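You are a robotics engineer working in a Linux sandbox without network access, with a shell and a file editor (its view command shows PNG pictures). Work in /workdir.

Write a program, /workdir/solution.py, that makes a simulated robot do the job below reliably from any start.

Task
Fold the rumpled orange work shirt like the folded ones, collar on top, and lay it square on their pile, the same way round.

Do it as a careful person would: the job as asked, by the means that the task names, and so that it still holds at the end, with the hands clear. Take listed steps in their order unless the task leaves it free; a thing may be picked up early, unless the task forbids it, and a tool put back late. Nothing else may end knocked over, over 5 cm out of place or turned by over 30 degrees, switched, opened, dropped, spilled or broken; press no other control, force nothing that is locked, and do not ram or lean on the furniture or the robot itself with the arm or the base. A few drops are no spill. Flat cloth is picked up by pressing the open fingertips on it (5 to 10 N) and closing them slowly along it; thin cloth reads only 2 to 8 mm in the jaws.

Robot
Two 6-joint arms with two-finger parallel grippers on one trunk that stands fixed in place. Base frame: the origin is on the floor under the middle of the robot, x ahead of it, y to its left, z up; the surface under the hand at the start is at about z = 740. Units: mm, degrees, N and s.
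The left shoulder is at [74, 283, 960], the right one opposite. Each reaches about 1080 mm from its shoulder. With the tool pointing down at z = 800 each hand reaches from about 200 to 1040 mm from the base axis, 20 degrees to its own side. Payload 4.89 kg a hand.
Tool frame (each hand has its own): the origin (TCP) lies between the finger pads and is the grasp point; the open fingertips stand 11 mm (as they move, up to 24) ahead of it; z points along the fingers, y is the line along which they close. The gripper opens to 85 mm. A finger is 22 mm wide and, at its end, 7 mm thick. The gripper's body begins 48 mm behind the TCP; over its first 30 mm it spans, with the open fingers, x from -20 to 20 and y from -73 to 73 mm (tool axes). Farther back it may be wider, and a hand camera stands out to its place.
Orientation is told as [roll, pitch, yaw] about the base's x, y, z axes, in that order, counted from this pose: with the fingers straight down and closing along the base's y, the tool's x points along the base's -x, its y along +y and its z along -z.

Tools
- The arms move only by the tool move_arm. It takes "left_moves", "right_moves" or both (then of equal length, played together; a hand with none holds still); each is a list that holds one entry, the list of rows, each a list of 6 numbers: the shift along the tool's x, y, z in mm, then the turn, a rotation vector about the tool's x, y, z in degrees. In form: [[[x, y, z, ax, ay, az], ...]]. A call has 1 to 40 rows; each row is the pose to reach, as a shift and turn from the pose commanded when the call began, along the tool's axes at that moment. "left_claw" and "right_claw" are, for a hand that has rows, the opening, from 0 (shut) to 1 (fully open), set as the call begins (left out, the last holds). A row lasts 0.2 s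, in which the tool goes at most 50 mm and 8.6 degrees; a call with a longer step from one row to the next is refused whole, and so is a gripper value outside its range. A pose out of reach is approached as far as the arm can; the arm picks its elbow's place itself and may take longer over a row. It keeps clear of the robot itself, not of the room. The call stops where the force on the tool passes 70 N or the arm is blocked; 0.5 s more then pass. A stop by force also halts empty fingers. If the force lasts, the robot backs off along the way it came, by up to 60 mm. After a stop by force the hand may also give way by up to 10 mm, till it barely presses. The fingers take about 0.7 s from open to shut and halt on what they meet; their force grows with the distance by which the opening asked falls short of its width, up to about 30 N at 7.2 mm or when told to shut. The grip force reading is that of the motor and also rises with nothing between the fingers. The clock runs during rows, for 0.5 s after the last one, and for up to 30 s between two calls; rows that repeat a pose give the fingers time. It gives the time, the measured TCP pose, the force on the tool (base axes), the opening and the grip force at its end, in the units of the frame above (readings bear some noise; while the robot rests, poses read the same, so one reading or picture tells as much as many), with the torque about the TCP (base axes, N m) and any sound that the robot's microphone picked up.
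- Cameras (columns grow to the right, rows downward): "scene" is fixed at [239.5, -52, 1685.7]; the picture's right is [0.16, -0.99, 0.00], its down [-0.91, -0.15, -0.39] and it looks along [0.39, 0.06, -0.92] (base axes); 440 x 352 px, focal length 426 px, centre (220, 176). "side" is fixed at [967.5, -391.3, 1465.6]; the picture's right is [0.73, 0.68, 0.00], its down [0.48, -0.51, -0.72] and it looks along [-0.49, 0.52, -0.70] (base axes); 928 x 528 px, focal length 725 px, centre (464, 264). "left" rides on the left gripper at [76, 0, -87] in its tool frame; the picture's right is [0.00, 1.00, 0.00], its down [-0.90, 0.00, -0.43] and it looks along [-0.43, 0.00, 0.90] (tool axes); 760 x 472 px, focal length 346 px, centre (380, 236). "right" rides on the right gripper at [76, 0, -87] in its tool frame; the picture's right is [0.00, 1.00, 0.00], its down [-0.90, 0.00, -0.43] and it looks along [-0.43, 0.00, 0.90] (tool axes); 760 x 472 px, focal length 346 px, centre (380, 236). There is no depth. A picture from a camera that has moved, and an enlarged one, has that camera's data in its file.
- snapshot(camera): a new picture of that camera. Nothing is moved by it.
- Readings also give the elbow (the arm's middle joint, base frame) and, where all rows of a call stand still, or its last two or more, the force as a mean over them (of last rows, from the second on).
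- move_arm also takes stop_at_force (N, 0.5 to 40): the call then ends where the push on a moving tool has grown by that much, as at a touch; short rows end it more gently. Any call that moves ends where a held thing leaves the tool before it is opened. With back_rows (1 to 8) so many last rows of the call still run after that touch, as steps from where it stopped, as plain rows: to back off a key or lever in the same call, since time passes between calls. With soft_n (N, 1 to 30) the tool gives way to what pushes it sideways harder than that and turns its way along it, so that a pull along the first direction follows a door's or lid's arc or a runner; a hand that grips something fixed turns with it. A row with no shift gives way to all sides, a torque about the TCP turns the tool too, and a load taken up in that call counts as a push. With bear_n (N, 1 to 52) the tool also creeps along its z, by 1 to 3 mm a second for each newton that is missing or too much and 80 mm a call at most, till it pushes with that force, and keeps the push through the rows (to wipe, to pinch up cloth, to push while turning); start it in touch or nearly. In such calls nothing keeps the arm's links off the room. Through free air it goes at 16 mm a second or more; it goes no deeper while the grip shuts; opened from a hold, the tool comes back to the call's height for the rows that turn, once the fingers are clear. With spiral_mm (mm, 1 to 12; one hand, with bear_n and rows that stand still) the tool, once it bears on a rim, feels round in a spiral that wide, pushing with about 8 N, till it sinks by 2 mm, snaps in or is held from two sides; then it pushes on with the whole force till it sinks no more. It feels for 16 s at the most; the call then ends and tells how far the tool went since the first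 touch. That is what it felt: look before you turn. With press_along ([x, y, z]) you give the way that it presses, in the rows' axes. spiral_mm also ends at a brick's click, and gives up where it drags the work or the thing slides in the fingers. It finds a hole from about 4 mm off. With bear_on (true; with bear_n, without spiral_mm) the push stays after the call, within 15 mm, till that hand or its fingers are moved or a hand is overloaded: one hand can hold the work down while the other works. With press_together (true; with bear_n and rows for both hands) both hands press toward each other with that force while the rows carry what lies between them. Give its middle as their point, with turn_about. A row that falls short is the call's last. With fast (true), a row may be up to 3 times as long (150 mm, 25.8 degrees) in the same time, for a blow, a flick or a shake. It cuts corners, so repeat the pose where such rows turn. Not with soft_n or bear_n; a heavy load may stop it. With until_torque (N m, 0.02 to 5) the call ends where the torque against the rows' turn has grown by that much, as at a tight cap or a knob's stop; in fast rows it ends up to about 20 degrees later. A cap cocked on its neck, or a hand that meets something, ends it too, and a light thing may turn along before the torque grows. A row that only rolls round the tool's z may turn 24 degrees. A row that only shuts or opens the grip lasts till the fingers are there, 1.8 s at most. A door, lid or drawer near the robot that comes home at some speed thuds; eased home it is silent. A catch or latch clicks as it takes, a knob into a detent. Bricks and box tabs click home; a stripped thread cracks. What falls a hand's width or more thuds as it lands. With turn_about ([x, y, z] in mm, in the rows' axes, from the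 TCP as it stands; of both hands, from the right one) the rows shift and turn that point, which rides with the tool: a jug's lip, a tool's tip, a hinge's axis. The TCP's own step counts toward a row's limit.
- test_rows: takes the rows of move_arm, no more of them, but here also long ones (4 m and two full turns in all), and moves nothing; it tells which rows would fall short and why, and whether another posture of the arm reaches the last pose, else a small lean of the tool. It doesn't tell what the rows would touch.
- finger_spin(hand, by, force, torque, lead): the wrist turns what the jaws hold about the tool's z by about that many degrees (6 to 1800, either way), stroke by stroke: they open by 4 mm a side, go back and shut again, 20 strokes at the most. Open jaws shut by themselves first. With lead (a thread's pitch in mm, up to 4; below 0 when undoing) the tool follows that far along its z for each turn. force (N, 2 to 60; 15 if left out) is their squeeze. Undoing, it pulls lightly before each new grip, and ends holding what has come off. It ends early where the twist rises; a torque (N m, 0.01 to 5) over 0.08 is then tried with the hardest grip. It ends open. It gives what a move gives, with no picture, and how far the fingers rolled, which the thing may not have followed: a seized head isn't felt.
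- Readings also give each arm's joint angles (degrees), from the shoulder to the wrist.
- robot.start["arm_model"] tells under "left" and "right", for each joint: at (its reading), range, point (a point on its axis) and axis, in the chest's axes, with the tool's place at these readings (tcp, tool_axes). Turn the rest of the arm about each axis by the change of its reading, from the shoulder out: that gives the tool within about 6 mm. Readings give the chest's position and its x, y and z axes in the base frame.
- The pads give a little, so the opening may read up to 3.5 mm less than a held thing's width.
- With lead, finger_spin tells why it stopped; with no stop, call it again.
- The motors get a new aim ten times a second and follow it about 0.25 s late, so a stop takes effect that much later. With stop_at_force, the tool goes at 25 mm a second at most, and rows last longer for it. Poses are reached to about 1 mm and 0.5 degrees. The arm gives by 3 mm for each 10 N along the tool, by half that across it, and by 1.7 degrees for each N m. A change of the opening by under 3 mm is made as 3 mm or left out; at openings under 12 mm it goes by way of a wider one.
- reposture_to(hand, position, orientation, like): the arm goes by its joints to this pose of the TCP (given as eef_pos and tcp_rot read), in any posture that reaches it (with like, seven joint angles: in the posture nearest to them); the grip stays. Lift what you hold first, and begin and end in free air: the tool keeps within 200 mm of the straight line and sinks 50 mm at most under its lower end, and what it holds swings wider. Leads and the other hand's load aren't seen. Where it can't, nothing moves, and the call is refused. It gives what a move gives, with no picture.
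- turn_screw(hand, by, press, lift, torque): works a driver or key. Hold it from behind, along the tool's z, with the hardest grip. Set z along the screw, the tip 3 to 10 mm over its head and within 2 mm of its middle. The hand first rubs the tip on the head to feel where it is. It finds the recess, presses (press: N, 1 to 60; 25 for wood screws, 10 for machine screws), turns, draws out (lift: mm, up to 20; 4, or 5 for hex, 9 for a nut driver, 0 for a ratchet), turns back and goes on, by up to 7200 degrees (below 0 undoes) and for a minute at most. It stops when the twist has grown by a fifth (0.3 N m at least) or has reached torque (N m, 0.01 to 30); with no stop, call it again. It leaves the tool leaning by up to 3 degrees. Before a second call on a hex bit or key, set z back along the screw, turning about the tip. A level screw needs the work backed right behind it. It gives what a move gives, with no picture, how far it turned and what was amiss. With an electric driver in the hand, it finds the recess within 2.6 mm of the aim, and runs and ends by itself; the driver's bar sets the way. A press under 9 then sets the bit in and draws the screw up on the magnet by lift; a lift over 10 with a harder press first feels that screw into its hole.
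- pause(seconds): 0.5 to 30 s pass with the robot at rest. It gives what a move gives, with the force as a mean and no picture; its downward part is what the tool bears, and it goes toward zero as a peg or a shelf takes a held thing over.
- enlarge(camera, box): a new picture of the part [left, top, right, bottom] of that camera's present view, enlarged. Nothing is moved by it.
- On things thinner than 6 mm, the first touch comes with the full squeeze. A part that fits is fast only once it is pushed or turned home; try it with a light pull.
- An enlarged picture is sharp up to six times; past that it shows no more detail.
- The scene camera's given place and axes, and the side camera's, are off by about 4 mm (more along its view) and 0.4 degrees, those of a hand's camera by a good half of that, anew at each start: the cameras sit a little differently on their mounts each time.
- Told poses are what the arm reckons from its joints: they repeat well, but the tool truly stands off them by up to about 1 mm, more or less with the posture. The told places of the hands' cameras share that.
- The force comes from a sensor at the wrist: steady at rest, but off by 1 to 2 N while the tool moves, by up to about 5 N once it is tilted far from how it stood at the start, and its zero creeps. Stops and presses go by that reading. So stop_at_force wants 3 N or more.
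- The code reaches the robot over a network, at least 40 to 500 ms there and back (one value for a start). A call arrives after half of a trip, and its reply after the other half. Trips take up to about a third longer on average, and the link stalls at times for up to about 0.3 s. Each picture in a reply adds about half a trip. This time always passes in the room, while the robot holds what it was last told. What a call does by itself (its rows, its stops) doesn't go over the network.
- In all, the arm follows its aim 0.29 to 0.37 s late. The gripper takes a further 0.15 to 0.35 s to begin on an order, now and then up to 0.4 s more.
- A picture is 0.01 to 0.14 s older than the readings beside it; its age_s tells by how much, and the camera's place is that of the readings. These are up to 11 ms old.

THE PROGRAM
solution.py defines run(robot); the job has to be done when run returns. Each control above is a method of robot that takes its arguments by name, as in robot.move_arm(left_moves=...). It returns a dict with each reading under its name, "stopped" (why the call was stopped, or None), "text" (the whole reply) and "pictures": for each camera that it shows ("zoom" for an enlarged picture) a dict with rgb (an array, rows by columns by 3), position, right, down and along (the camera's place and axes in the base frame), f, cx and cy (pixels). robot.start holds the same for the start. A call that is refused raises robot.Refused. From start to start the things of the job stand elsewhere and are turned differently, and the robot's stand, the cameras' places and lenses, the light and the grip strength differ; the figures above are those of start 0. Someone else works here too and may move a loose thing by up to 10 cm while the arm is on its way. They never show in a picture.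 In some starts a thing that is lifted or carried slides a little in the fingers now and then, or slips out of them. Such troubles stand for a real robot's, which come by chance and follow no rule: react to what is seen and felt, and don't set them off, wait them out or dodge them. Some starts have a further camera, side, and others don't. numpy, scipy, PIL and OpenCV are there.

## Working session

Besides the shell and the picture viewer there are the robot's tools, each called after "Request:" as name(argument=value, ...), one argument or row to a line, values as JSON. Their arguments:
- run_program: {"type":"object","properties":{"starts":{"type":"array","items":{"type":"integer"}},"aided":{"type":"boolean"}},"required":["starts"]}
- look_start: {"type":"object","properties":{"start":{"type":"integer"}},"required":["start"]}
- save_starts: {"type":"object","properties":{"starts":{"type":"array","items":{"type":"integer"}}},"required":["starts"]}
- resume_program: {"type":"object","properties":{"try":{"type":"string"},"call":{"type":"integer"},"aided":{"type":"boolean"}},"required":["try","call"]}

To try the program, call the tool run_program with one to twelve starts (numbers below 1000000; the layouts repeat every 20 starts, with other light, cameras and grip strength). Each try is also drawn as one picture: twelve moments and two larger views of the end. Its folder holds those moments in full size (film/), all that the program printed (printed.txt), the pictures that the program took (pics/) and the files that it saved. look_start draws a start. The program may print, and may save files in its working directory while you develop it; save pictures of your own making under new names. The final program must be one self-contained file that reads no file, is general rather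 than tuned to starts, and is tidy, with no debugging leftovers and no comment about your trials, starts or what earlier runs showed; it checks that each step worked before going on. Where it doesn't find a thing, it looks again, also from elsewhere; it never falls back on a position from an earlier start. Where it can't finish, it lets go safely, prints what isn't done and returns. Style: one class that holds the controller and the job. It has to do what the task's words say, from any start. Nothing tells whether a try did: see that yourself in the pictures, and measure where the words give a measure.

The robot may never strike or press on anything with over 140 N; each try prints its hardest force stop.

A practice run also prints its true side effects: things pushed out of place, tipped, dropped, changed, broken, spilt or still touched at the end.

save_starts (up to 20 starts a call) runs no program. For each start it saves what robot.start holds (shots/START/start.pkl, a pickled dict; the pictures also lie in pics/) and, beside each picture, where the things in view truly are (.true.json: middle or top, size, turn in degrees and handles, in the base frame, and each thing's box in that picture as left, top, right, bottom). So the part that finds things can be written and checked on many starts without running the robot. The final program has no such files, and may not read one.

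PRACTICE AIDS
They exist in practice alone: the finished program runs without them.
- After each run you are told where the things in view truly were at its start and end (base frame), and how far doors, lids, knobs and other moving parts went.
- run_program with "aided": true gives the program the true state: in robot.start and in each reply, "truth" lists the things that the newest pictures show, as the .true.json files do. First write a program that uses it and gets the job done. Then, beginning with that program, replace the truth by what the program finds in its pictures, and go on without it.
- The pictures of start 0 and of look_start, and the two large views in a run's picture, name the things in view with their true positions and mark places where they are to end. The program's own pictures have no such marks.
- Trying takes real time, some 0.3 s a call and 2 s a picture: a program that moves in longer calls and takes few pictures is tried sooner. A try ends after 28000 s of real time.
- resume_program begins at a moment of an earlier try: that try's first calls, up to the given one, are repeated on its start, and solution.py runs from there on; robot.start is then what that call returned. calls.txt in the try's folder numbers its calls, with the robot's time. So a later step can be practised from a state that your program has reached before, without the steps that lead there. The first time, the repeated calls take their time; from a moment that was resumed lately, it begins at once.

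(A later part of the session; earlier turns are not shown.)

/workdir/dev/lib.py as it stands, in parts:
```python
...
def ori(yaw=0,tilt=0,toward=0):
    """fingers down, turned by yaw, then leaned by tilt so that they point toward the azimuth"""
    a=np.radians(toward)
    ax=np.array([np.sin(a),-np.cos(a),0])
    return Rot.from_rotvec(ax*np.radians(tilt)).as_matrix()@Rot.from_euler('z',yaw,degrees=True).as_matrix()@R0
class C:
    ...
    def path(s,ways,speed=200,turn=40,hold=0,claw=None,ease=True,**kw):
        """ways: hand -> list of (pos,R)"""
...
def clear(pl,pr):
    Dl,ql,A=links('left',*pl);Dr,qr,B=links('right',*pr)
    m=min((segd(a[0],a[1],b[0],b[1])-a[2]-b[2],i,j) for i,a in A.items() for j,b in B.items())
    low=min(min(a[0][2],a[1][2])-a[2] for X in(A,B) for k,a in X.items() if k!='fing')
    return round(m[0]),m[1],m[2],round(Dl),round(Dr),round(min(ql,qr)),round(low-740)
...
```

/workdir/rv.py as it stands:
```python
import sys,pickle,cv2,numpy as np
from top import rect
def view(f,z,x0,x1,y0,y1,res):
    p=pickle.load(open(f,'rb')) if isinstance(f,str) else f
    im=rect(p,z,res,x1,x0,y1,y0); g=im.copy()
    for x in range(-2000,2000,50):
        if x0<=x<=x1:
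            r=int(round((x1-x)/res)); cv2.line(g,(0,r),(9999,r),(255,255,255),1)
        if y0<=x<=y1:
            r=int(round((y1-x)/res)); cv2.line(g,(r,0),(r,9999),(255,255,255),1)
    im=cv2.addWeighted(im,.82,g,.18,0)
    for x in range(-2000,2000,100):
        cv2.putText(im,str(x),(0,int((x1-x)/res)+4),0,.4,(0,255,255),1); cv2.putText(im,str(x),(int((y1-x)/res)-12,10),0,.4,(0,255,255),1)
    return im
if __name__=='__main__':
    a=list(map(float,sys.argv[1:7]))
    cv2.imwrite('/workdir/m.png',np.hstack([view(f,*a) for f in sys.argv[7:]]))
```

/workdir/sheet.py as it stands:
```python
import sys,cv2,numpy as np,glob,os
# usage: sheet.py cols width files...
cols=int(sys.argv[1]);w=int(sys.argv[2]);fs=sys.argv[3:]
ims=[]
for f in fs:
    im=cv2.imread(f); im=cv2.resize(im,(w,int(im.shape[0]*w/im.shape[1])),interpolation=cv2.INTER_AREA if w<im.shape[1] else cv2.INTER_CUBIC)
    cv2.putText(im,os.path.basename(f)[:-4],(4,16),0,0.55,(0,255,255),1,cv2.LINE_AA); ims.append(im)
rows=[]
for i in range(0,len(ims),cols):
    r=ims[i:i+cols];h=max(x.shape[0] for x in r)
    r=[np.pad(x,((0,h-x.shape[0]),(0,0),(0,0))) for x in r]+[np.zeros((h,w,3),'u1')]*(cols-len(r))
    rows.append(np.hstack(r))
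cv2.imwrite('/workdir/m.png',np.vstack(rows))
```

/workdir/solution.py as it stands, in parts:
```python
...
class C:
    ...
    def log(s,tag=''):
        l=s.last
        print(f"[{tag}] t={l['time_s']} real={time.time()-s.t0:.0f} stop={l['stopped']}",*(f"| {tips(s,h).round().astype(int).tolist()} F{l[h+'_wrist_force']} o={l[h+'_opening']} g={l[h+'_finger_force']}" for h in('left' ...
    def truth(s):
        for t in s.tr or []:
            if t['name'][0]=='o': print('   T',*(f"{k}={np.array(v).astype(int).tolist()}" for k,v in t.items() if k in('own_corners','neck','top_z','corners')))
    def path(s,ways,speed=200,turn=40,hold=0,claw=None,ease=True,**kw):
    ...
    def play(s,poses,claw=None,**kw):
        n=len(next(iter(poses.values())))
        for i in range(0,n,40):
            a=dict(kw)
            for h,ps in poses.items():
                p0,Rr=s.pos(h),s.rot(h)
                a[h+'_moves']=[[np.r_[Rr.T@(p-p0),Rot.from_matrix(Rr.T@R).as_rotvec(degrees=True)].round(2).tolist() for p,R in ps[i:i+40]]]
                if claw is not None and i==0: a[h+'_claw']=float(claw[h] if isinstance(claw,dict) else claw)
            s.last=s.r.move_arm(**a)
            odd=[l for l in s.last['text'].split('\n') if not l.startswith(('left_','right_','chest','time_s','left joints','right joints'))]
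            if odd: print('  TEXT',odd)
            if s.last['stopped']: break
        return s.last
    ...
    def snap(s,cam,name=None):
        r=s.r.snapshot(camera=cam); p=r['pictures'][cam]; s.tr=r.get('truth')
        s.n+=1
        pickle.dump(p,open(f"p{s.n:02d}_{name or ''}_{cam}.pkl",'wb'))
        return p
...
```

View /workdir/m.png

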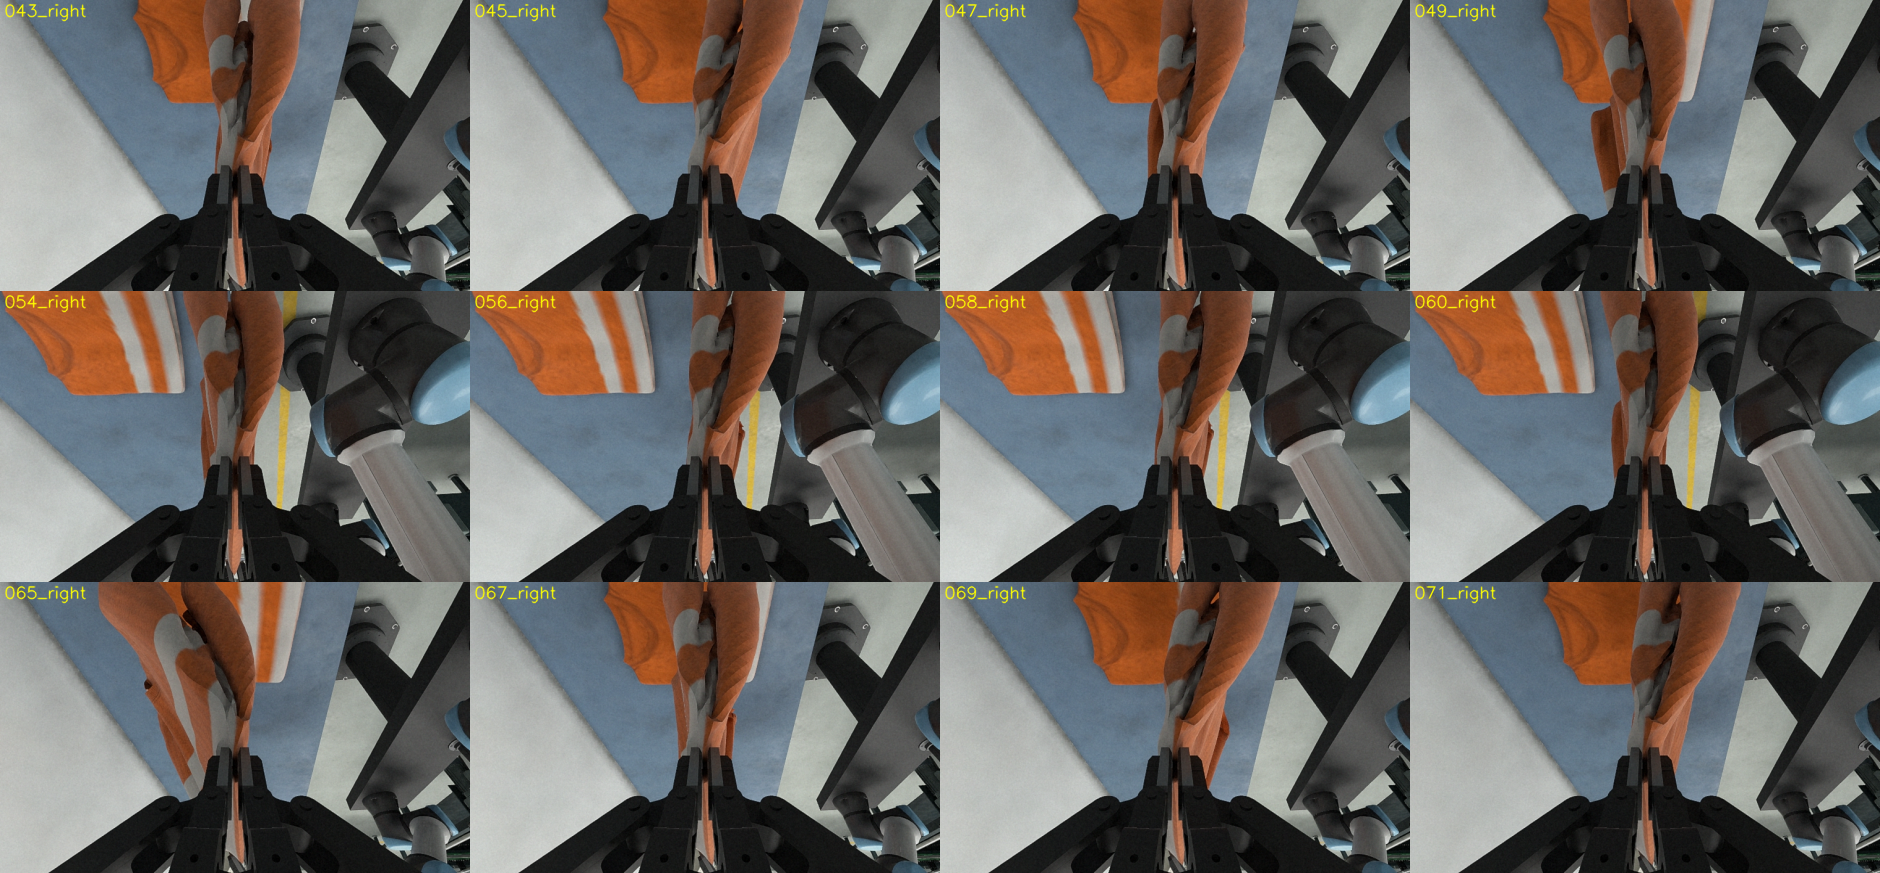

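```bash
cd /workdir && cat > chain.py <<'E'
import numpy as np
def sim(L,rows,k=3.5,lag=0.1,mu=0.8,n=20,T=None,dt=0.001,rec=False):
    """rows: (B,R,2) hand aims each 0.2 s (first = start); L,k,lag: (B,)"""
    rows=np.asarray(rows,float);B,R,_=rows.shape
    L,k,lag=[np.broadcast_to(np.asarray(q,float),(B,)) for q in(L,k,lag)]
    x=np.repeat(rows[:,:1],n+1,1);x[:,:,1]-=np.arange(n+1)*L[:,None]/n;v=x*0;h=rows[:,0].copy();out=[]
    w=np.ones(n+1);w[0]=0;l0=(L/n)[:,None]
    td=np.full((B,4),np.nan);far=np.full(B,-1e9)
    for i in range(int((T or (R-1)*.2+.5)/dt)):
        t=i*dt/.2;j=min(int(t),R-1);f=t-j;g=rows[:,j]*(1-f)+rows[:,min(j+1,R-1)]*f if j<R-1 else rows[:,-1]
        h+=(g-h)*(dt/lag)[:,None]
        tg=np.gradient(x,axis=1);tg/=np.linalg.norm(tg,axis=2,keepdims=True)+1e-9;nr=tg[...,::-1]*[1,-1]
        vn=(v*nr).sum(2,keepdims=True);v-=nr*vn*np.abs(vn)*(k[:,None,None]*1e-3*dt)
        v[...,1]-=9810*dt;v*=1-.15*dt;x0=x;x=x+v*dt;x[:,0]=h
        for o in(0,1,0,1):
            a=slice(o,n,2);b=slice(o+1,n+1,2);d=x[:,b]-x[:,a];l=np.sqrt((d*d).sum(2));c=d*((l-l0)/l/(w[a]+w[b]))[...,None]
            x[:,a]+=c*w[a,None];x[:,b]-=c*w[b,None]
        p=np.minimum(x[...,1],0);dx=x[...,0]-x0[...,0]
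        new=(p.min(1)<0)&np.isnan(td[:,0])
        if new.any():
            d=x[new,-1]-x[new,-4];td[new]=np.c_[np.full(new.sum(),i*dt),x[new,-1,0],np.degrees(np.arctan2(d[:,0],-d[:,1])),v[new,-1,0]]
        x[...,0]-=np.clip(dx,mu*p,-mu*p);x[...,1]-=p
        v=(x-x0)/dt;far=np.maximum(far,x[:,-1,0])
        if rec and i%int(.1/dt)==0: out.append(np.c_[np.full(B,i*dt),h,x[:,-1]])
    return dict(td=td,x=x,out=np.array(out),far=far,short=L-np.linalg.norm(x[:,-1]-x[:,0],axis=1))
def timed(keys):
    T=np.cumsum([k[0] for k in keys]);V=np.array([k[1:] for k in keys],float);ts=np.arange(0,T[-1]+0.19,0.2)
    return np.stack([np.interp(ts,T,V[:,i]) for i in range(2)],1)
if __name__=='__main__':
    np.set_printoptions(precision=1,suppress=True,linewidth=170)
    for st in(280,210):
        ks=[2,3,4,3,3];lg=[.1,.1,.1,.04,.2]
        r=sim(337,[timed([(0,-st,430),(.4,0,430)])]*5,ks,lg,T=2.2,rec=True)
        for b in range(5): print(st,ks[b],lg[b],r['out'][3:,b,3].round().astype(int))
        print(r['out'][3:,1,4].round().astype(int))
    r=sim(337,[timed([(0,-230,400),(.4,-40,380),(.2,-30,290),(.2,-70,160),(.2,-110,70),(.6,-178,25)])],3);print(r['td'],r['short'])
    r=sim(682,[timed([(0,-280,770),(.6,0,740),(.2,0,700),(.2,-15,620),(.4,-70,510),(2,-550,35),(.4,-574,16)])],3);print(r['td'],r['short'])
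E
python3 chain.py; python3 - <<'E'
import cv2,numpy as np,glob
from rv import view
ims=[]
for d in sorted(glob.glob('runs/009_*')):
    ims.append(np.hstack([view(d+'/p01_flat_left.pkl',742,350,1050,230,700,1.7),view(d+'/p02_flat_right.pkl',742,350,1050,-200,230,1.7)]))
ims.append(ims[0]*0)
cv2.imwrite('m.png',np.vstack([np.hstack(ims[:3]),np.hstack(ims[3:])]))
E
ls runs/008_start0
```

```text
280 2 0.1 [-278 -221 -101   25  127  164  128   58  -23  -90 -112 -101  -47   28   71   87   74   31  -19]
280 3 0.1 [-278 -223 -112    0   97  141  115   58   -8  -65  -88  -84  -45   14   52   67   59   28   -8]
280 4 0.1 [-278 -226 -121  -20   71  122  105   57    2  -47  -71  -72  -45    5   38   53   49   27   -2]
280 3 0.04 [-273 -185  -45   68  152  158   91   18  -45  -92  -97  -72  -14   45   68   68   48    8  -30]
280 3 0.2 [-279 -248 -166  -72   17   82   93   69   23  -30  -63  -74  -58  -14   26   51   57   40   11]
[125 142 107  93 108 130 114  97  92  98 104 104  96  93  96  99  97  93  92]
210 2 0.1 [-209 -169  -72   27  107  138  103   42  -25  -81  -98  -84  -35   30   66   77   63   22  -21]
210 3 0.1 [-209 -171  -80   11   86  121   94   43  -14  -62  -79  -72  -34   19   50   61   51   21  -12]
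210 4 0.1 [-209 -172  -86   -3   69  107   88   43   -6  -48  -66  -63  -34   10   39   50   44   21   -6]
210 3 0.04 [-207 -144  -28   63  129  134   72    9  -44  -84  -85  -60   -8   45   63   61   41    3  -31]
210 3 0.2 [-210 -188 -122  -47   24   74   79   55   14  -32  -59  -65  -47   -6   27   48   51   33    5]
[110 121 100  93 105 120 106  95  92  98 102 101  94  93  96  98  96  93  92]
[[  0.6 -57.1  -5.6 745.2]] [190.3]
[[  0.9  51.8  -3.1 607.9]] [136.8]
calls.txt
film
film.png
p01__side.pkl
p02__side.pkl
p03__scene.pkl
pics
printed.txt
solution.py
```

View /workdir/m.png

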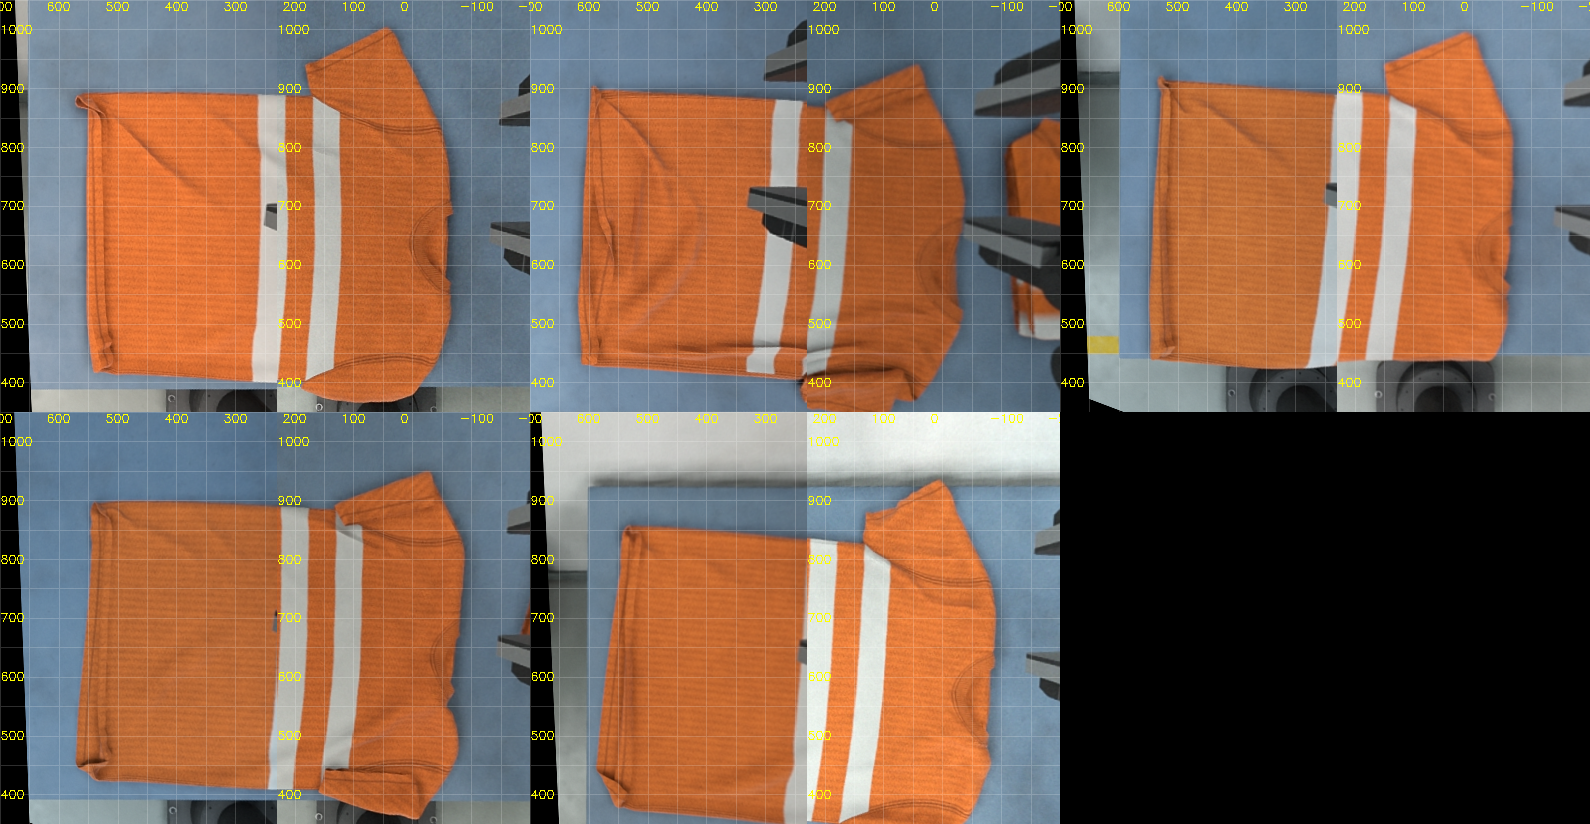

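```bash
cd /workdir && cat > opt.py <<'E'
import numpy as np,sys
from chain import *
np.set_printoptions(precision=1,suppress=True,linewidth=170)
def optimise(init,Ls,vmax,hmax,smin,land,iters=14,B=60):
    V=[(Ls[0],2.,.05),(Ls[0],3.,.1),(Ls[1],2.5,.07)]
    m=init.copy();sd=np.full_like(m,22.);sd[-1]=0;rng=np.random.default_rng(0)
    for it in range(iters):
        e=rng.normal(size=(B,*m.shape));e[:,1:]=.7*e[:,1:]+.7*e[:,:-1];e[0]=0
        X=m+sd*e;X[...,0]=np.clip(X[...,0],smin,0);X[...,1]=np.clip(X[...,1],20,hmax);X[:,-1]=m[-1];X[:,0,1]=np.maximum(X[:,0,1],Ls[0]+25)
        r=sim(np.tile([v[0] for v in V],B),np.repeat(X,3,0),np.tile([v[1] for v in V],B),np.tile([v[2] for v in V],B),n=16,dt=.00125,T=len(m)*.2)
        td=np.nan_to_num(r['td']).reshape(B,3,4);sh=r['short'].reshape(B,3);st=np.linalg.norm(np.diff(X,axis=1),axis=2)
        low=r['low'].reshape(B,3)
        J=-np.minimum(td[...,2],55).min(1)+.1*np.maximum(td[...,3],0).max(1)+.02*np.maximum(-td[...,3]-250,0).max(1)+.4*np.maximum(land-td[:,:2,1].min(1),0)+.5*np.maximum(st-vmax,0).sum(1)+.01*np.abs(np.diff(X,2,axis=1)).sum((1,2))+np.maximum(25-low,0).max(1)
        o=np.argsort(J)[:10];best=X[o[0]];bt=(J[o[0]],td[o[0]],sh[o[0]],low[o[0]])
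        m=X[o].mean(0);sd=.6*sd+.4*X[o].std(0)*1.1;sd[-1]=0
    print(best.round().astype(int).tolist());print(*bt)
if sys.argv[1]=='3': optimise(timed([(0,-260,390),(.4,0,390),(.2,0,370),(.2,-10,260),(.2,-40,140),(.2,-90,60),(.2,-130,30)]),(352,320),138,450,-270,200)
else: optimise(timed([(0,-380,720),(.8,0,720),(.2,0,710),(.2,-10,670),(.2,-40,580),(.2,-90,480),(.2,-150,400),(.2,-220,330)]),(690,640),110,740,-400,170)
E
sed -i 's/far=np.full(B,-1e9)/far=np.full(B,-1e9);low=np.full(B,1e9)/; s/v=(x-x0)\/dt;far=/v=(x-x0)\/dt;low=np.where(v[:,-1,0]>300,np.minimum(low,x[...,1].min(1)),low);far=/; s/far=far,/far=far,low=low,/' chain.py
(time python3 opt.py 3 > o3.txt) 2>&1 | grep real & python3 opt.py 1; wait; cat o3.txt
```

```text
real	0m9.993s
[[-367, 732], [-278, 720], [-206, 720], [-101, 726], [0, 730], [0, 736], [-73, 695], [-93, 597], [-96, 502], [-166, 413], [-220, 330]]
-17.47653693803334 [[   1.4  176.    47.3 -603.7]
 [   1.4  160.3   38.  -246.4]
 [   1.5  110.1   41.6 -747.5]] [208.9 209.1 197.7] [40.7 28.9 90.9]
[[-270, 410], [-141, 384], [-2, 375], [-19, 409], [0, 279], [0, 142], [-50, 90], [-130, 30]]
-27.16745616297989 [[   0.9  203.4   79.5 -321.7]
 [   0.9  159.5   54.2  -40.9]
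 [   0.9  165.8   59.1 -451. ]] [26.  72.1 32. ] [39.4 30.5 68.9]
```

```bash
cd /workdir && grep -h -B1 -A1 TEXT runs/009_*/printed.txt | cut -c1-250; cat > t1.py <<'E'
import sys;sys.path.insert(0,'dev')
from lib import *
def P(h,p,t,daz,yaw=-90):
    d=np.array(p[:2])-BASE[h];R=ori(yaw,t,np.degrees(np.arctan2(d[1],d[0]))+daz);return (np.array(p)-R[:,2]*23.5,R)
for xc,y in[(625,524),(670,524),(670,585),(691,524)]:
  for z,dy in[(752,0),(900,-150),(1100,-350),(1300,-480)]:
    print(xc,y+dy,z,[(tl,tr,dz,clear(P('left',[xc+215,y+dy,z],tl,0),P('right',[xc-215,y+dy,z],tr,dz))[0]) for tl,tr,dz in[(0,35,0),(20,35,0),(45,35,0),(0,45,0),(20,45,0),(45,45,0),(20,40,20),(45,60,0),(60,75,0)]])
E
python3 t1.py | tr -d ' '; python3 sheet.py 3 620 runs/009_start{0,11,9}/film/03*
```

```text
  clear (97, 'upper', 'tool', 589, 757, 82, 37)
  TEXT ['the right forearm leant on something, up to 10 N']
[laid] t=19.6 real=130 stop=None | [909, 525, 753] F[-1.2, -1.1, -0.6] o=2.1 g=42.9 | [471, 523, 755] F[-0.6, -3.4, 9.7] o=2.7 g=42.0
--
  clear (92, 'upper', 'tool', 568, 748, 81, 37)
  TEXT ['the right forearm leant on something, up to 17 N']
[laid] t=19.7 real=107 stop=None | [888, 524, 753] F[0.2, -0.7, 4.2] o=2.0 g=31.8 | [448, 522, 754] F[3.4, -2.4, 7.1] o=2.4 g=35.7
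--
  clear (80, 'upper', 'tool', 531, 735, 81, 37)
  TEXT ['the right forearm leant on something, up to 15 N']
[laid] t=15.6 real=96 stop=None | [853, 525, 755] F[0.1, 0.7, 1.1] o=2.0 g=34.7 | [414, 524, 753] F[3.9, -5.6, 8.6] o=2.3 g=34.5
625524752[(0,35,0,58),(20,35,0,75),(45,35,0,55),(0,45,0,68),(20,45,0,83),(45,45,0,67),(20,40,20,115),(45,60,0,100),(60,75,0,77)]
625374900[(0,35,0,17),(20,35,0,51),(45,35,0,50),(0,45,0,44),(20,45,0,71),(45,45,0,71),(20,40,20,110),(45,60,0,104),(60,75,0,97)]
6251741100[(0,35,0,-19),(20,35,0,73),(45,35,0,126),(0,45,0,-1),(20,45,0,78),(45,45,0,128),(20,40,20,97),(45,60,0,135),(60,75,0,128)]
625441300[(0,35,0,107),(20,35,0,110),(45,35,0,160),(0,45,0,107),(20,45,0,110),(45,45,0,164),(20,40,20,113),(45,60,0,171),(60,75,0,160)]
670524752[(0,35,0,53),(20,35,0,84),(45,35,0,67),(0,45,0,68),(20,45,0,95),(45,45,0,80),(20,40,20,122),(45,60,0,116),(60,75,0,80)]
670374900[(0,35,0,7),(20,35,0,53),(45,35,0,58),(0,45,0,37),(20,45,0,75),(45,45,0,79),(20,40,20,111),(45,60,0,115),(60,75,0,98)]
6701741100[(0,35,0,-1),(20,35,0,51),(45,35,0,120),(0,45,0,8),(20,45,0,54),(45,45,0,121),(20,40,20,77),(45,60,0,129),(60,75,0,126)]
670441300[(0,35,0,127),(20,35,0,129),(45,35,0,161),(0,45,0,126),(20,45,0,129),(45,45,0,163),(20,40,20,132),(45,60,0,165),(60,75,0,156)]
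670585752[(0,35,0,59),(20,35,0,90),(45,35,0,66),(0,45,0,69),(20,45,0,96),(45,45,0,79),(20,40,20,121),(45,60,0,106),(60,75,0,68)]
670435900[(0,35,0,-15),(20,35,0,37),(45,35,0,41),(0,45,0,9),(20,45,0,52),(45,45,0,56),(20,40,20,92),(45,60,0,88),(60,75,0,92)]
6702351100[(0,35,0,-28),(20,35,0,49),(45,35,0,105),(0,45,0,-21),(20,45,0,47),(45,45,0,113),(20,40,20,71),(45,60,0,114),(60,75,0,115)]
6701051300[(0,35,0,91),(20,35,0,92),(45,35,0,139),(0,45,0,90),(20,45,0,92),(45,45,0,139),(20,40,20,95),(45,60,0,140),(60,75,0,142)]
691524752[(0,35,0,47),(20,35,0,84),(45,35,0,70),(0,45,0,63),(20,45,0,96),(45,45,0,85),(20,40,20,123),(45,60,0,122),(60,75,0,81)]
691374900[(0,35,0,-2),(20,35,0,53),(45,35,0,61),(0,45,0,30),(20,45,0,74),(45,45,0,83),(20,40,20,109),(45,60,0,118),(60,75,0,98)]
6911741100[(0,35,0,4),(20,35,0,39),(45,35,0,115),(0,45,0,10),(20,45,0,41),(45,45,0,115),(20,40,20,66),(45,60,0,123),(60,75,0,126)]
691441300[(0,35,0,137),(20,35,0,139),(45,35,0,160),(0,45,0,137),(20,45,0,139),(45,45,0,160),(20,40,20,142),(45,60,0,159),(60,75,0,154)]
```

View /workdir/m.png

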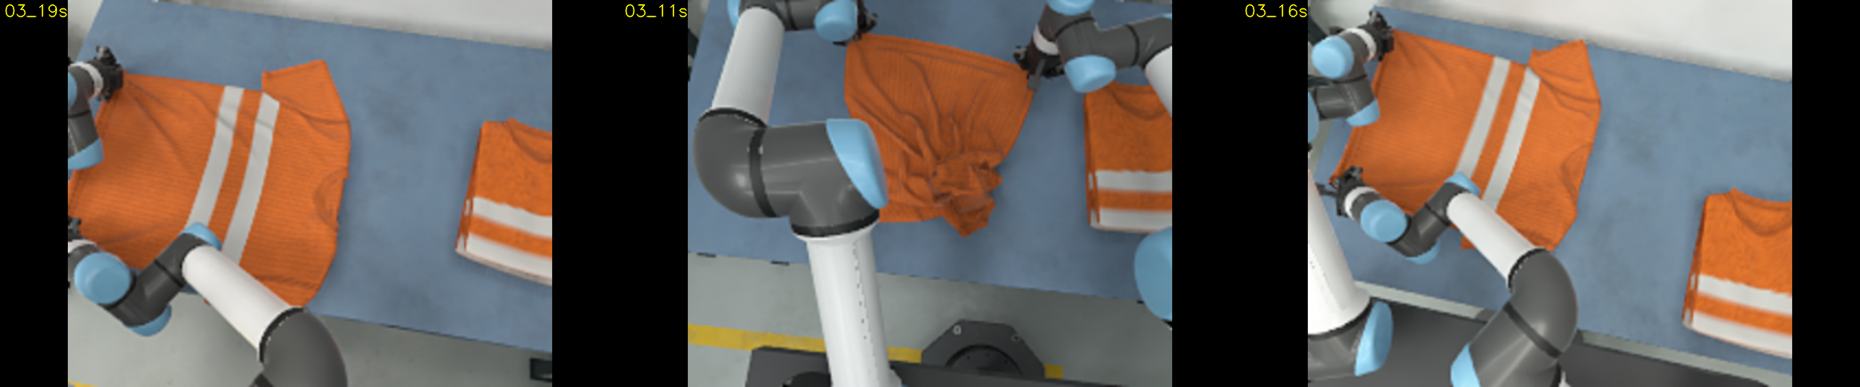

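```bash
cd /workdir && cat > dev/arm.py <<'E'
import numpy as np
import cv2
from scipy.spatial.transform import Rotation

HANDS = ("left", "right")
SIDE = {"left": 1, "right": -1}
ARM_BASE = {"left": np.array([60.0, 420.0, 960.0]), "right": np.array([60.0, -420.0, 960.0])}
TOOL_DOWN = np.diag([-1.0, 1.0, -1.0])
TIP = 23.5
ROW = 0.2
TABLE = 740.0


def heading(degrees):
    return np.array([np.cos(np.radians(degrees)), np.sin(np.radians(degrees))])


def bearing(vector):
    return np.degrees(np.arctan2(vector[1], vector[0]))


class Arm:
    def __init__(self, robot):
        self.robot = robot
        self.reading = robot.start
        self.yaw = {h: float(robot.start[h + "_tcp_rot"][2]) for h in HANDS}

    def pose(self, hand):
        turn = Rotation.from_euler("xyz", self.reading[hand + "_tcp_rot"], degrees=True)
        return np.array(self.reading[hand + "_eef_pos"], float), turn.as_matrix() @ TOOL_DOWN

    def state(self, hand):
        tcp, axes = self.pose(hand)
        z = axes[:, 2]
        lean = heading(bearing(z)) * np.degrees(np.arccos(np.clip(-z[2], -1, 1)))
        yaw = bearing(-(self.axes(0, lean) @ TOOL_DOWN).T @ axes[:, 0])
        yaw = self.yaw[hand] + (yaw - self.yaw[hand] + 180) % 360 - 180
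        return np.r_[tcp + TIP * z, yaw, lean]

    @staticmethod
    def axes(yaw, lean):
        tilt = Rotation.from_rotvec([lean[1], -lean[0], 0], degrees=True)
        return (tilt * Rotation.from_euler("z", yaw, degrees=True)).as_matrix() @ TOOL_DOWN

    @staticmethod
    def stretch(hand, tip, leans):
        tilt = np.radians(np.linalg.norm(leans, axis=1, keepdims=True))
        z = np.c_[np.radians(leans) * np.sinc(tilt / np.pi), -np.cos(tilt)]
        wrist = tip - 266 * z - ARM_BASE[hand]
        offset = 134 * SIDE[hand]
        pan = np.arctan2(wrist[:, 1], wrist[:, 0]) + np.arcsin(np.clip(offset / np.hypot(*wrist[:, :2].T), -1, 1))
        normal = np.c_[-np.sin(pan), np.cos(pan), 0 * pan]
        link = np.cross(z, normal)
        link /= np.linalg.norm(link, axis=1, keepdims=True)
        return np.linalg.norm(wrist - 100 * link + offset * normal, axis=1)

    def reachable(self, hand, states):
        states = np.array(states, float)
        out = np.array([heading(bearing(s[:3] - ARM_BASE[hand])) for s in states])
        steps = np.arange(95.0)
        extra = []
        for s, way in zip(states, out):
            stretch = self.stretch(hand, s[:3], s[4:] + steps[:, None] * way)
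            extra.append(np.argmax(stretch <= max(795, stretch.min() + 5)))
        index = np.arange(len(states))
        extra = (np.array(extra) - 7 * np.abs(index[:, None] - index)).max(axis=1)
        states[:, 4:] += extra[:, None] * out
        return states

    def call(self, rows, claw=None, **options):
        for hand, moves in rows.items():
            options[hand + "_moves"] = [moves]
            if claw is not None:
                options[hand + "_claw"] = float(claw)
        self.reading = self.robot.move_arm(**options)

    def play(self, tracks, claw=None):
        poses = {}
        for hand, states in tracks.items():
            axes = self.pose(hand)[1]
            poses[hand] = []
            for s in self.reachable(hand, states):
                turn = Rotation.from_matrix(axes.T @ self.axes(s[3], s[4:])).as_rotvec()
                turn *= min(1, np.radians(20) / max(np.linalg.norm(turn), 1e-9))
                axes = axes @ Rotation.from_rotvec(turn).as_matrix()
                poses[hand].append((s[:3] - TIP * axes[:, 2], axes))
            self.yaw[hand] = states[-1][3]
        self.check(poses)
        for first in range(0, len(states), 40):
            rows = {}
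            for hand, track in poses.items():
                tcp, axes = self.pose(hand)
                rows[hand] = [np.r_[axes.T @ (p - tcp), Rotation.from_matrix(axes.T @ r).as_rotvec(degrees=True)].tolist()
                              for p, r in track[first:first + 40]]
            self.call(rows, claw, fast=True)
            if self.reading["stopped"]:
                break

    @staticmethod
    def sample(keys):
        times = np.cumsum([k[0] for k in keys])
        values = np.array([k[1] for k in keys], float)
        at = np.arange(ROW, times[-1] + 0.95 * ROW, ROW)
        return np.stack([np.interp(at, times, column) for column in values.T], axis=1)

    def travel(self, ways, speed=350, claw=None):
        ways = {h: np.array([self.state(h)] + [np.r_[s, 0, 0][:6] for s in way]) for h, way in ways.items()}
        steps = np.array([np.diff(way, axis=0) for way in ways.values()])
        seconds = np.maximum(np.linalg.norm(steps[..., :3], axis=2) / speed, np.linalg.norm(steps[..., 3:], axis=2) / 65)
        seconds = np.r_[0, np.ceil(seconds.max(axis=0) / ROW + 1e-6) * ROW]
        self.play({h: self.sample(list(zip(seconds, way))) for h, way in ways.items()}, claw)

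    def carry(self, keys):
        """keys: (seconds, (left state, right state))"""
        self.play({h: self.sample([(0, self.state(h))] + [(t, pair[i]) for t, pair in keys]) for i, h in enumerate(HANDS)})

    def rest(self, hands, rows=1, claw=None, **options):
        self.call({h: [[0.0] * 6] * rows for h in hands}, claw, **options)

    def touch_state(self, hand, spot, yaw, height, tilt=0.0):
        """fingertips at spot; leaning only about the closing line"""
        along = heading(yaw)
        outward = np.sign(along @ (spot - ARM_BASE[hand][:2]))
        tilts = tilt + outward * np.arange(46.0)
        stretch = self.stretch(hand, np.r_[spot, TABLE], tilts[:, None] * along)
        tilt = tilts[np.argmax(stretch <= max(792, stretch.min() + 1))]
        edge = 8 * np.clip(tilt / 10, -1, 1)
        return np.r_[spot + edge * along, TABLE + height + 11 * abs(np.sin(np.radians(tilt))), yaw, tilt * along]

    def pinch(self, grips, claw=0.4, press=7, thick=2):
        at = lambda height: {h: [self.touch_state(h, g[0], g[1], height, *g[2:])] for h, g in grips.items()}
        self.travel({h: at(thick + 50)[h] + at(thick + 14)[h] for h in grips}, 250, claw)
        self.travel(at(thick - 0.5), 30)
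        down = (-self.pose(next(iter(grips)))[1][2]).tolist()
        self.rest(grips, bear_n=press, press_along=down)
        self.rest(grips, claw=0, bear_n=press, press_along=down)
E
cat > dev/hooks.py <<'E'
import os,time,pickle
SG=SIDE;BASE={h:b[:2] for h,b in ARM_BASE.items()}
XE={(710, -471): 388, (700, -436): 396, (750, -348): 392, (774, -449): 448, (737, -434): 440, (491, -420): 244, (628, -426): 348, (702, -536): 392, (656, -427): 344, (417, -513): 208, (751, -522): 396, (673, -249): 348, (629, -480): 344, (650, -423): 392, (575, -339): 344, (622, -498): 284, (645, -483): 388, (723, -419): 388, (565, -294): 200, (693, -502): 456}
def links(h,p,R):
    s=SG[h];z=R[:,2];b=np.r_[BASE[h],960.];w2=p-242*z;d=w2-b
    ph=np.arctan2(d[1],d[0])+s*np.arcsin(min(1,134/np.hypot(d[0],d[1])))
    e=np.array([np.cos(ph),np.sin(ph),0]);n=np.array([-e[1],e[0],0])
    l=np.cross(z,n);sq5=np.linalg.norm(l);l/=sq5;wa=w2-100*l;w1=wa+s*134*n
    r,hh=(w1-b)@e,w1[2]-960;D=np.hypot(r,hh)
    a=np.arctan2(hh,r)+np.arccos(np.clip((425**2+D*D-392**2)/(2*425*D),-1,1))
    el=b+425*(e*np.cos(a)+[0,0,np.sin(a)]);o=-s*n
    cam=p+R@[76,0,-87]
    return D,np.degrees(np.arcsin(min(sq5,1))),dict(upper=(b+138*o,el+138*o,58),elbow=(el,el+138*o,60),fore=(el+7*o,w1+7*o,45),w1=(w1,wa,42),w2=(wa,w2,42),tool=(w2,p-80*z,42),fing=(p-80*z,p+5*z,25),cam=(p-87*z,cam,20))
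def segd(a,b,c,d):
    t=np.linspace(0,1,12)[:,None];P=a+(b-a)*t;v=d-c
    u=np.clip((P-c)@v/(v@v),0,1)[:,None]
    return np.linalg.norm(P-c-u*v,axis=1).min()
def clear(pl,pr):
    Dl,ql,A=links('left',*pl);Dr,qr,B=links('right',*pr)
    m=min((segd(a[0],a[1],b[0],b[1])-a[2]-b[2],i,j) for i,a in A.items() for j,b in B.items())
    low=min(min(a[0][2],a[1][2])-a[2] for X in(A,B) for k,a in X.items() if k not in('fing','cam','tool'))
    own=min(segd(*X[i][:2],*X['upper'][:2])-X[i][2]-58 for X in(A,B) for i in('tool','fing','cam','w2'))
    return round(m[0]),m[1],m[2],round(Dl),round(Dr),round(min(ql,qr)),round(low-740),round(own)
class Hooks:
    n=0;t0=time.time();tr=None;loud=False
    def start_no(s): return int(os.getcwd().split('start')[-1]) if 'start' in os.getcwd() else 0
    def check(s,poses):
        n=len(next(iter(poses.values())));P={h:poses.get(h,[s.pose(h)]*n) for h in HANDS}
        C=[clear(a,b) for a,b in zip(P['left'],P['right'])];m=min(C);D=max(max(c[3:5]) for c in C);q,low,own=[min(c[i] for c in C) for i in(5,6,7)]
        if s.loud or m[0]<50 or D>806 or q<25 or low<55 or own<30: print('  CLEAR',m[:3],f'row {C.index(m)}/{n} D',max(c[3] for c in C),max(c[4] for c in C),'q5',q,'low',low,'own',own)
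    def call(s,rows,claw=None,**o):
        super().call(rows,claw,**o)
        odd=[l for l in s.reading['text'].split('\n') if not l.startswith(('left_','right_','chest','time_s','left joints','right joints'))]
        if odd: print('  TEXT',s.reading['time_s'],odd)
    def log(s,tag=''):
        l=s.reading
        print(f"[{tag}] t={l['time_s']} real={time.time()-s.t0:.0f}",*(f"| {s.state(h)[:3].round().astype(int).tolist()} o={l[h+'_opening']} g={l[h+'_finger_force']:.0f}".replace(', ',',') for h in HANDS))
    def shirt(s): return [t for t in s.tr if t['name'].startswith('orange')][0]
    def truth(s):
        print('   T',*(f"{k}={np.array(v).astype(int).tolist()}".replace(' ','') for k,v in s.shirt().items() if k in('own_corners','neck','top_z')))
    def snap(s,cam,name=''):
        r=s.robot.snapshot(camera=cam);p=r['pictures'][cam];s.tr=r.get('truth') or s.tr;s.n+=1
        pickle.dump(dict(p,truth=r.get('truth')),open(f"p{s.n:02d}_{name}_{cam}.pkl",'wb'))
        return p
E
cat > dev/f1.py <<'E'
class X(Hooks,Arm):
  def job(c):
    c.tr=c.robot.start['truth'];N=c.start_no()
    P=[t for t in c.tr if t['name'].startswith('folded')][0]; xe=list(XE.values())[N%20] if N else XE[(int(P['centre'][0]),int(P['centre'][1]))]
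    pc=np.array(P['centre'][:2]);pa=P['yaw']+90;pu,pv=heading(pa),heading(pa+90);yp=max((pc+143*pv+k*pu)[1] for k in(-180,160))
    c.travel({'left':[[600,200,1330,0]],'right':[[520,-400,1330,0]]},claw=0.4)
    c.snap('right','survey');c.snap('left','survey')
    oc=np.array(c.shirt()['own_corners'])[:,:2]; a=bearing(oc[0]-oc[1])-90
    G={h:(p-9*heading(a+SG[h]*6)-22*SG[h]*heading(a+SG[h]*6+90),a+SG[h]*6) for h,p in zip(HANDS,oc)}
    c.travel({h:[c.touch_state(h,*g,150)] for h,g in G.items()});c.snap('left','hem');c.snap('right','hem')
    c.pinch(G);c.log('pinch')
    xc=min(max(670,xe+235),xe+425); y0=max(yp+25,-150); yr=max(y0+90,-20 if xc>680 else -50)
    def hem(y,z,ll,lr,turn=-90,x=xc,hw=211,up=12):
        v=heading(turn+90)*hw;l=np.array([x,y])+v
        return [*l,TABLE+z+up,turn,*(ll*heading(bearing(l-BASE['left'])))],[x-v[0],y-v[1],TABLE+z,turn,0,lr]
    c.travel({h:[c.state(h)+[-10,0,70,0,0,0]] for h in HANDS},200)
    c.carry([(1.6,hem(200,430,25,25,-30,xc+30)),(1.6,hem(yr+350,740,60,55,-85)),(.8,hem(yr+370,735,70,55)),
             (.8,hem(yr,720,75,55)),(.2,hem(yr,725,75,55)),(.2,hem(yr+50,690,72,55)),(.2,hem(yr+80,597,66,55)),(.2,hem(yr+100,502,60,55)),(.4,hem(yr+220,330,48,50)),
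             (1.4,hem(y0+600,60,25,42,up=0)),(.6,hem(y0+680,18,20,40,hw=214,up=-6))]);c.log('laid')
    c.rest(HANDS,claw=0.5)
    l,r=c.state('left'),c.state('right')
    c.travel({'left':[l+[0,20,60,0,0,0],[xc+100,y0+660,1050,-90,20,0],[xc+40,y0+600,1250,-90]],
              'right':[r+[0,0,60,0,0,0],[xc-150,y0+330,920,-90,0,30],[xc+20,y0+240,1250,-90]]},claw=0.4)
    c.snap('left','flat');c.snap('right','flat');c.truth()
    S=c.shirt();oc=np.array(S['own_corners'])[:,:2];nk=np.array(S['neck'][:2]);hm=(oc[0]+oc[1])/2
    v=heading(bearing(oc[0]-oc[1]));a=bearing(nk-hm);u=heading(a)
    c.pinch({'left':(hm+143*v+16*u,a),'right':(nk+143*v-30*u,a)});c.log('pinch2')
    l,r=c.state('left'),c.state('right');hw=np.linalg.norm((l-r)[:2])/2+6;xf=max(xe+400,720);ym=y0+375
    def at(q,z,w=hw): return [xf+q,ym+w,TABLE+z,-90,0,0],[xf+q,ym-w,TABLE+z,-90,0,0]
    c.carry([(.4,(l+[-15,0,70,0,0,0],r+[-15,0,70,0,0,0])),(1.6,at(90,510)),(.6,at(90,510)),(.4,at(55,490)),(.8,at(-80,390)),(1.4,at(-330,228)),(.6,at(-430,215)),
             (.2,at(-425,210)),(1.4,at(-200,55)),(1.2,at(-30,35)),(.4,at(0,14,hw-3))]);c.log('laid2')
    c.snap('scene','held')
    c.rest(HANDS,claw=0.5)
    l,r=c.state('left'),c.state('right')
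    c.travel({'left':[l+[0,0,60,0,0,0],[xf-140,ym+230,1200,-90]],'right':[r+[0,0,60,0,0,0],[xf-140,ym-130,1200,-90]]})
    c.snap('left','strip');c.snap('right','strip');c.truth()
def run(robot): X(robot).job()
E
cat > mk.sh <<'E'
#!/bin/bash
cd /workdir; cat dev/arm.py dev/hooks.py dev/$1.py > solution.py; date
E
cat > dry.py <<'E'
# kinematic dry run of solution.py with a fake robot
import pickle,json,numpy as np,sys,os
from scipy.spatial.transform import Rotation as Rot
import solution as S
R0=np.diag([-1.,1,-1])
class Fake:
    class Refused(Exception): pass
    def __init__(s,n):
        s.start=pickle.load(open(f'/workdir/shots/{n}/start.pkl','rb'));T={}
        for c in s.start['pictures']:
            for t in json.load(open(f'/workdir/shots/{n}/pics/000_{c}.true.json'))['things']: T[(t['name'],tuple(t['centre']))]=t
        s.start['truth']=sorted(T.values(),key=lambda t:-t['centre'][2]);s.r=dict(s.start,stopped=None,text='time_s');s.k=0
    def move_arm(s,**a):
        s.r=dict(s.r)
        for h in('left','right'):
            if h+'_moves' in a:
                M=np.array(a[h+'_moves'][0]);d=np.diff(np.r_[[[0]*6],M],axis=0);k=3 if a.get('fast') else 1
                Q=Rot.from_rotvec(np.r_[[[0]*3],M[:,3:]],degrees=True)
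                if np.linalg.norm(d[:,:3],axis=1).max()>50*k or np.degrees((Q[:-1].inv()*Q[1:]).magnitude()).max()>8.6*k: print('REFUSED',h,np.linalg.norm(d[:,:3],axis=1).round())
                R=Rot.from_euler('xyz',s.r[h+'_tcp_rot'],degrees=True).as_matrix()@R0
                s.r[h+'_eef_pos']=np.array(s.r[h+'_eef_pos'])+R@M[-1,:3];s.r[h+'_tcp_rot']=Rot.from_matrix(R@Q[-1].as_matrix()@R0).as_euler('xyz',degrees=True)
                if h=='left' and a.get('left_claw')==0.5 and s.k==0:
                    s.k=1;p=s.r['left_eef_pos'];t=[t for t in s.start['truth'] if t['name'][0]=='o'][0]
                    t['own_corners']=[p+[25,10,0],p+[-462,10,0]];t['neck']=p+[-220,-660,0]
        s.r['time_s']=round(s.r['time_s']+len(M)*.2+.7,1)
        return s.r
    def snapshot(s,camera): return dict(pictures={camera:{}},truth=s.start['truth'])
os.makedirs('/tmp/dry',exist_ok=True);os.chdir('/tmp/dry')
S.Hooks.log=S.Hooks.truth=lambda *a:None
for n in range(20): print('start',n);S.run(Fake(n))
E
./mk.sh f1; python3 dry.py
```

```text
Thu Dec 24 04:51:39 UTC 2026
start 0
start 1
start 2
start 3
start 4
start 5
start 6
start 7
start 8
start 9
start 10
start 11
  CLEAR (53, 'fore', 'fing') row 19/40 D 785 841 q5 37 low 65 own 290
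  CLEAR (109, 'upper', 'tool') row 0/13 D 779 832 q5 66 low 110 own 292
start 12
start 13
start 14
start 15
start 16
start 17
start 18
start 19
```

```bash
cd /workdir && python3 - <<'E'
s=open('dev/f1.py').read()
s=s.replace("xc=min(max(670,xe+235),xe+425); y0=max(yp+25,-150); yr=max(y0+90,-20 if xc>680 else -50)","xc=np.clip(xe+290,590,690); y0=max(yp+12,-150); yr=max(y0+90,-20-1.5*(690-xc))")
s=s.replace("[x-v[0],y-v[1],TABLE+z,turn,0,lr]","[x-v[0],min(y-v[1],555),TABLE+z,turn,0,lr]")
open('dev/f1.py','w').write(s)
E
./mk.sh f1; python3 dry.py | tr '\n' ' '
```

```text
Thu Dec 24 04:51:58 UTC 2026
start 0 start 1 start 2 start 3 start 4 start 5 start 6 start 7 start 8 start 9 start 10 start 11 start 12 start 13 start 14 start 15 start 16 start 17 start 18 start 19 
```

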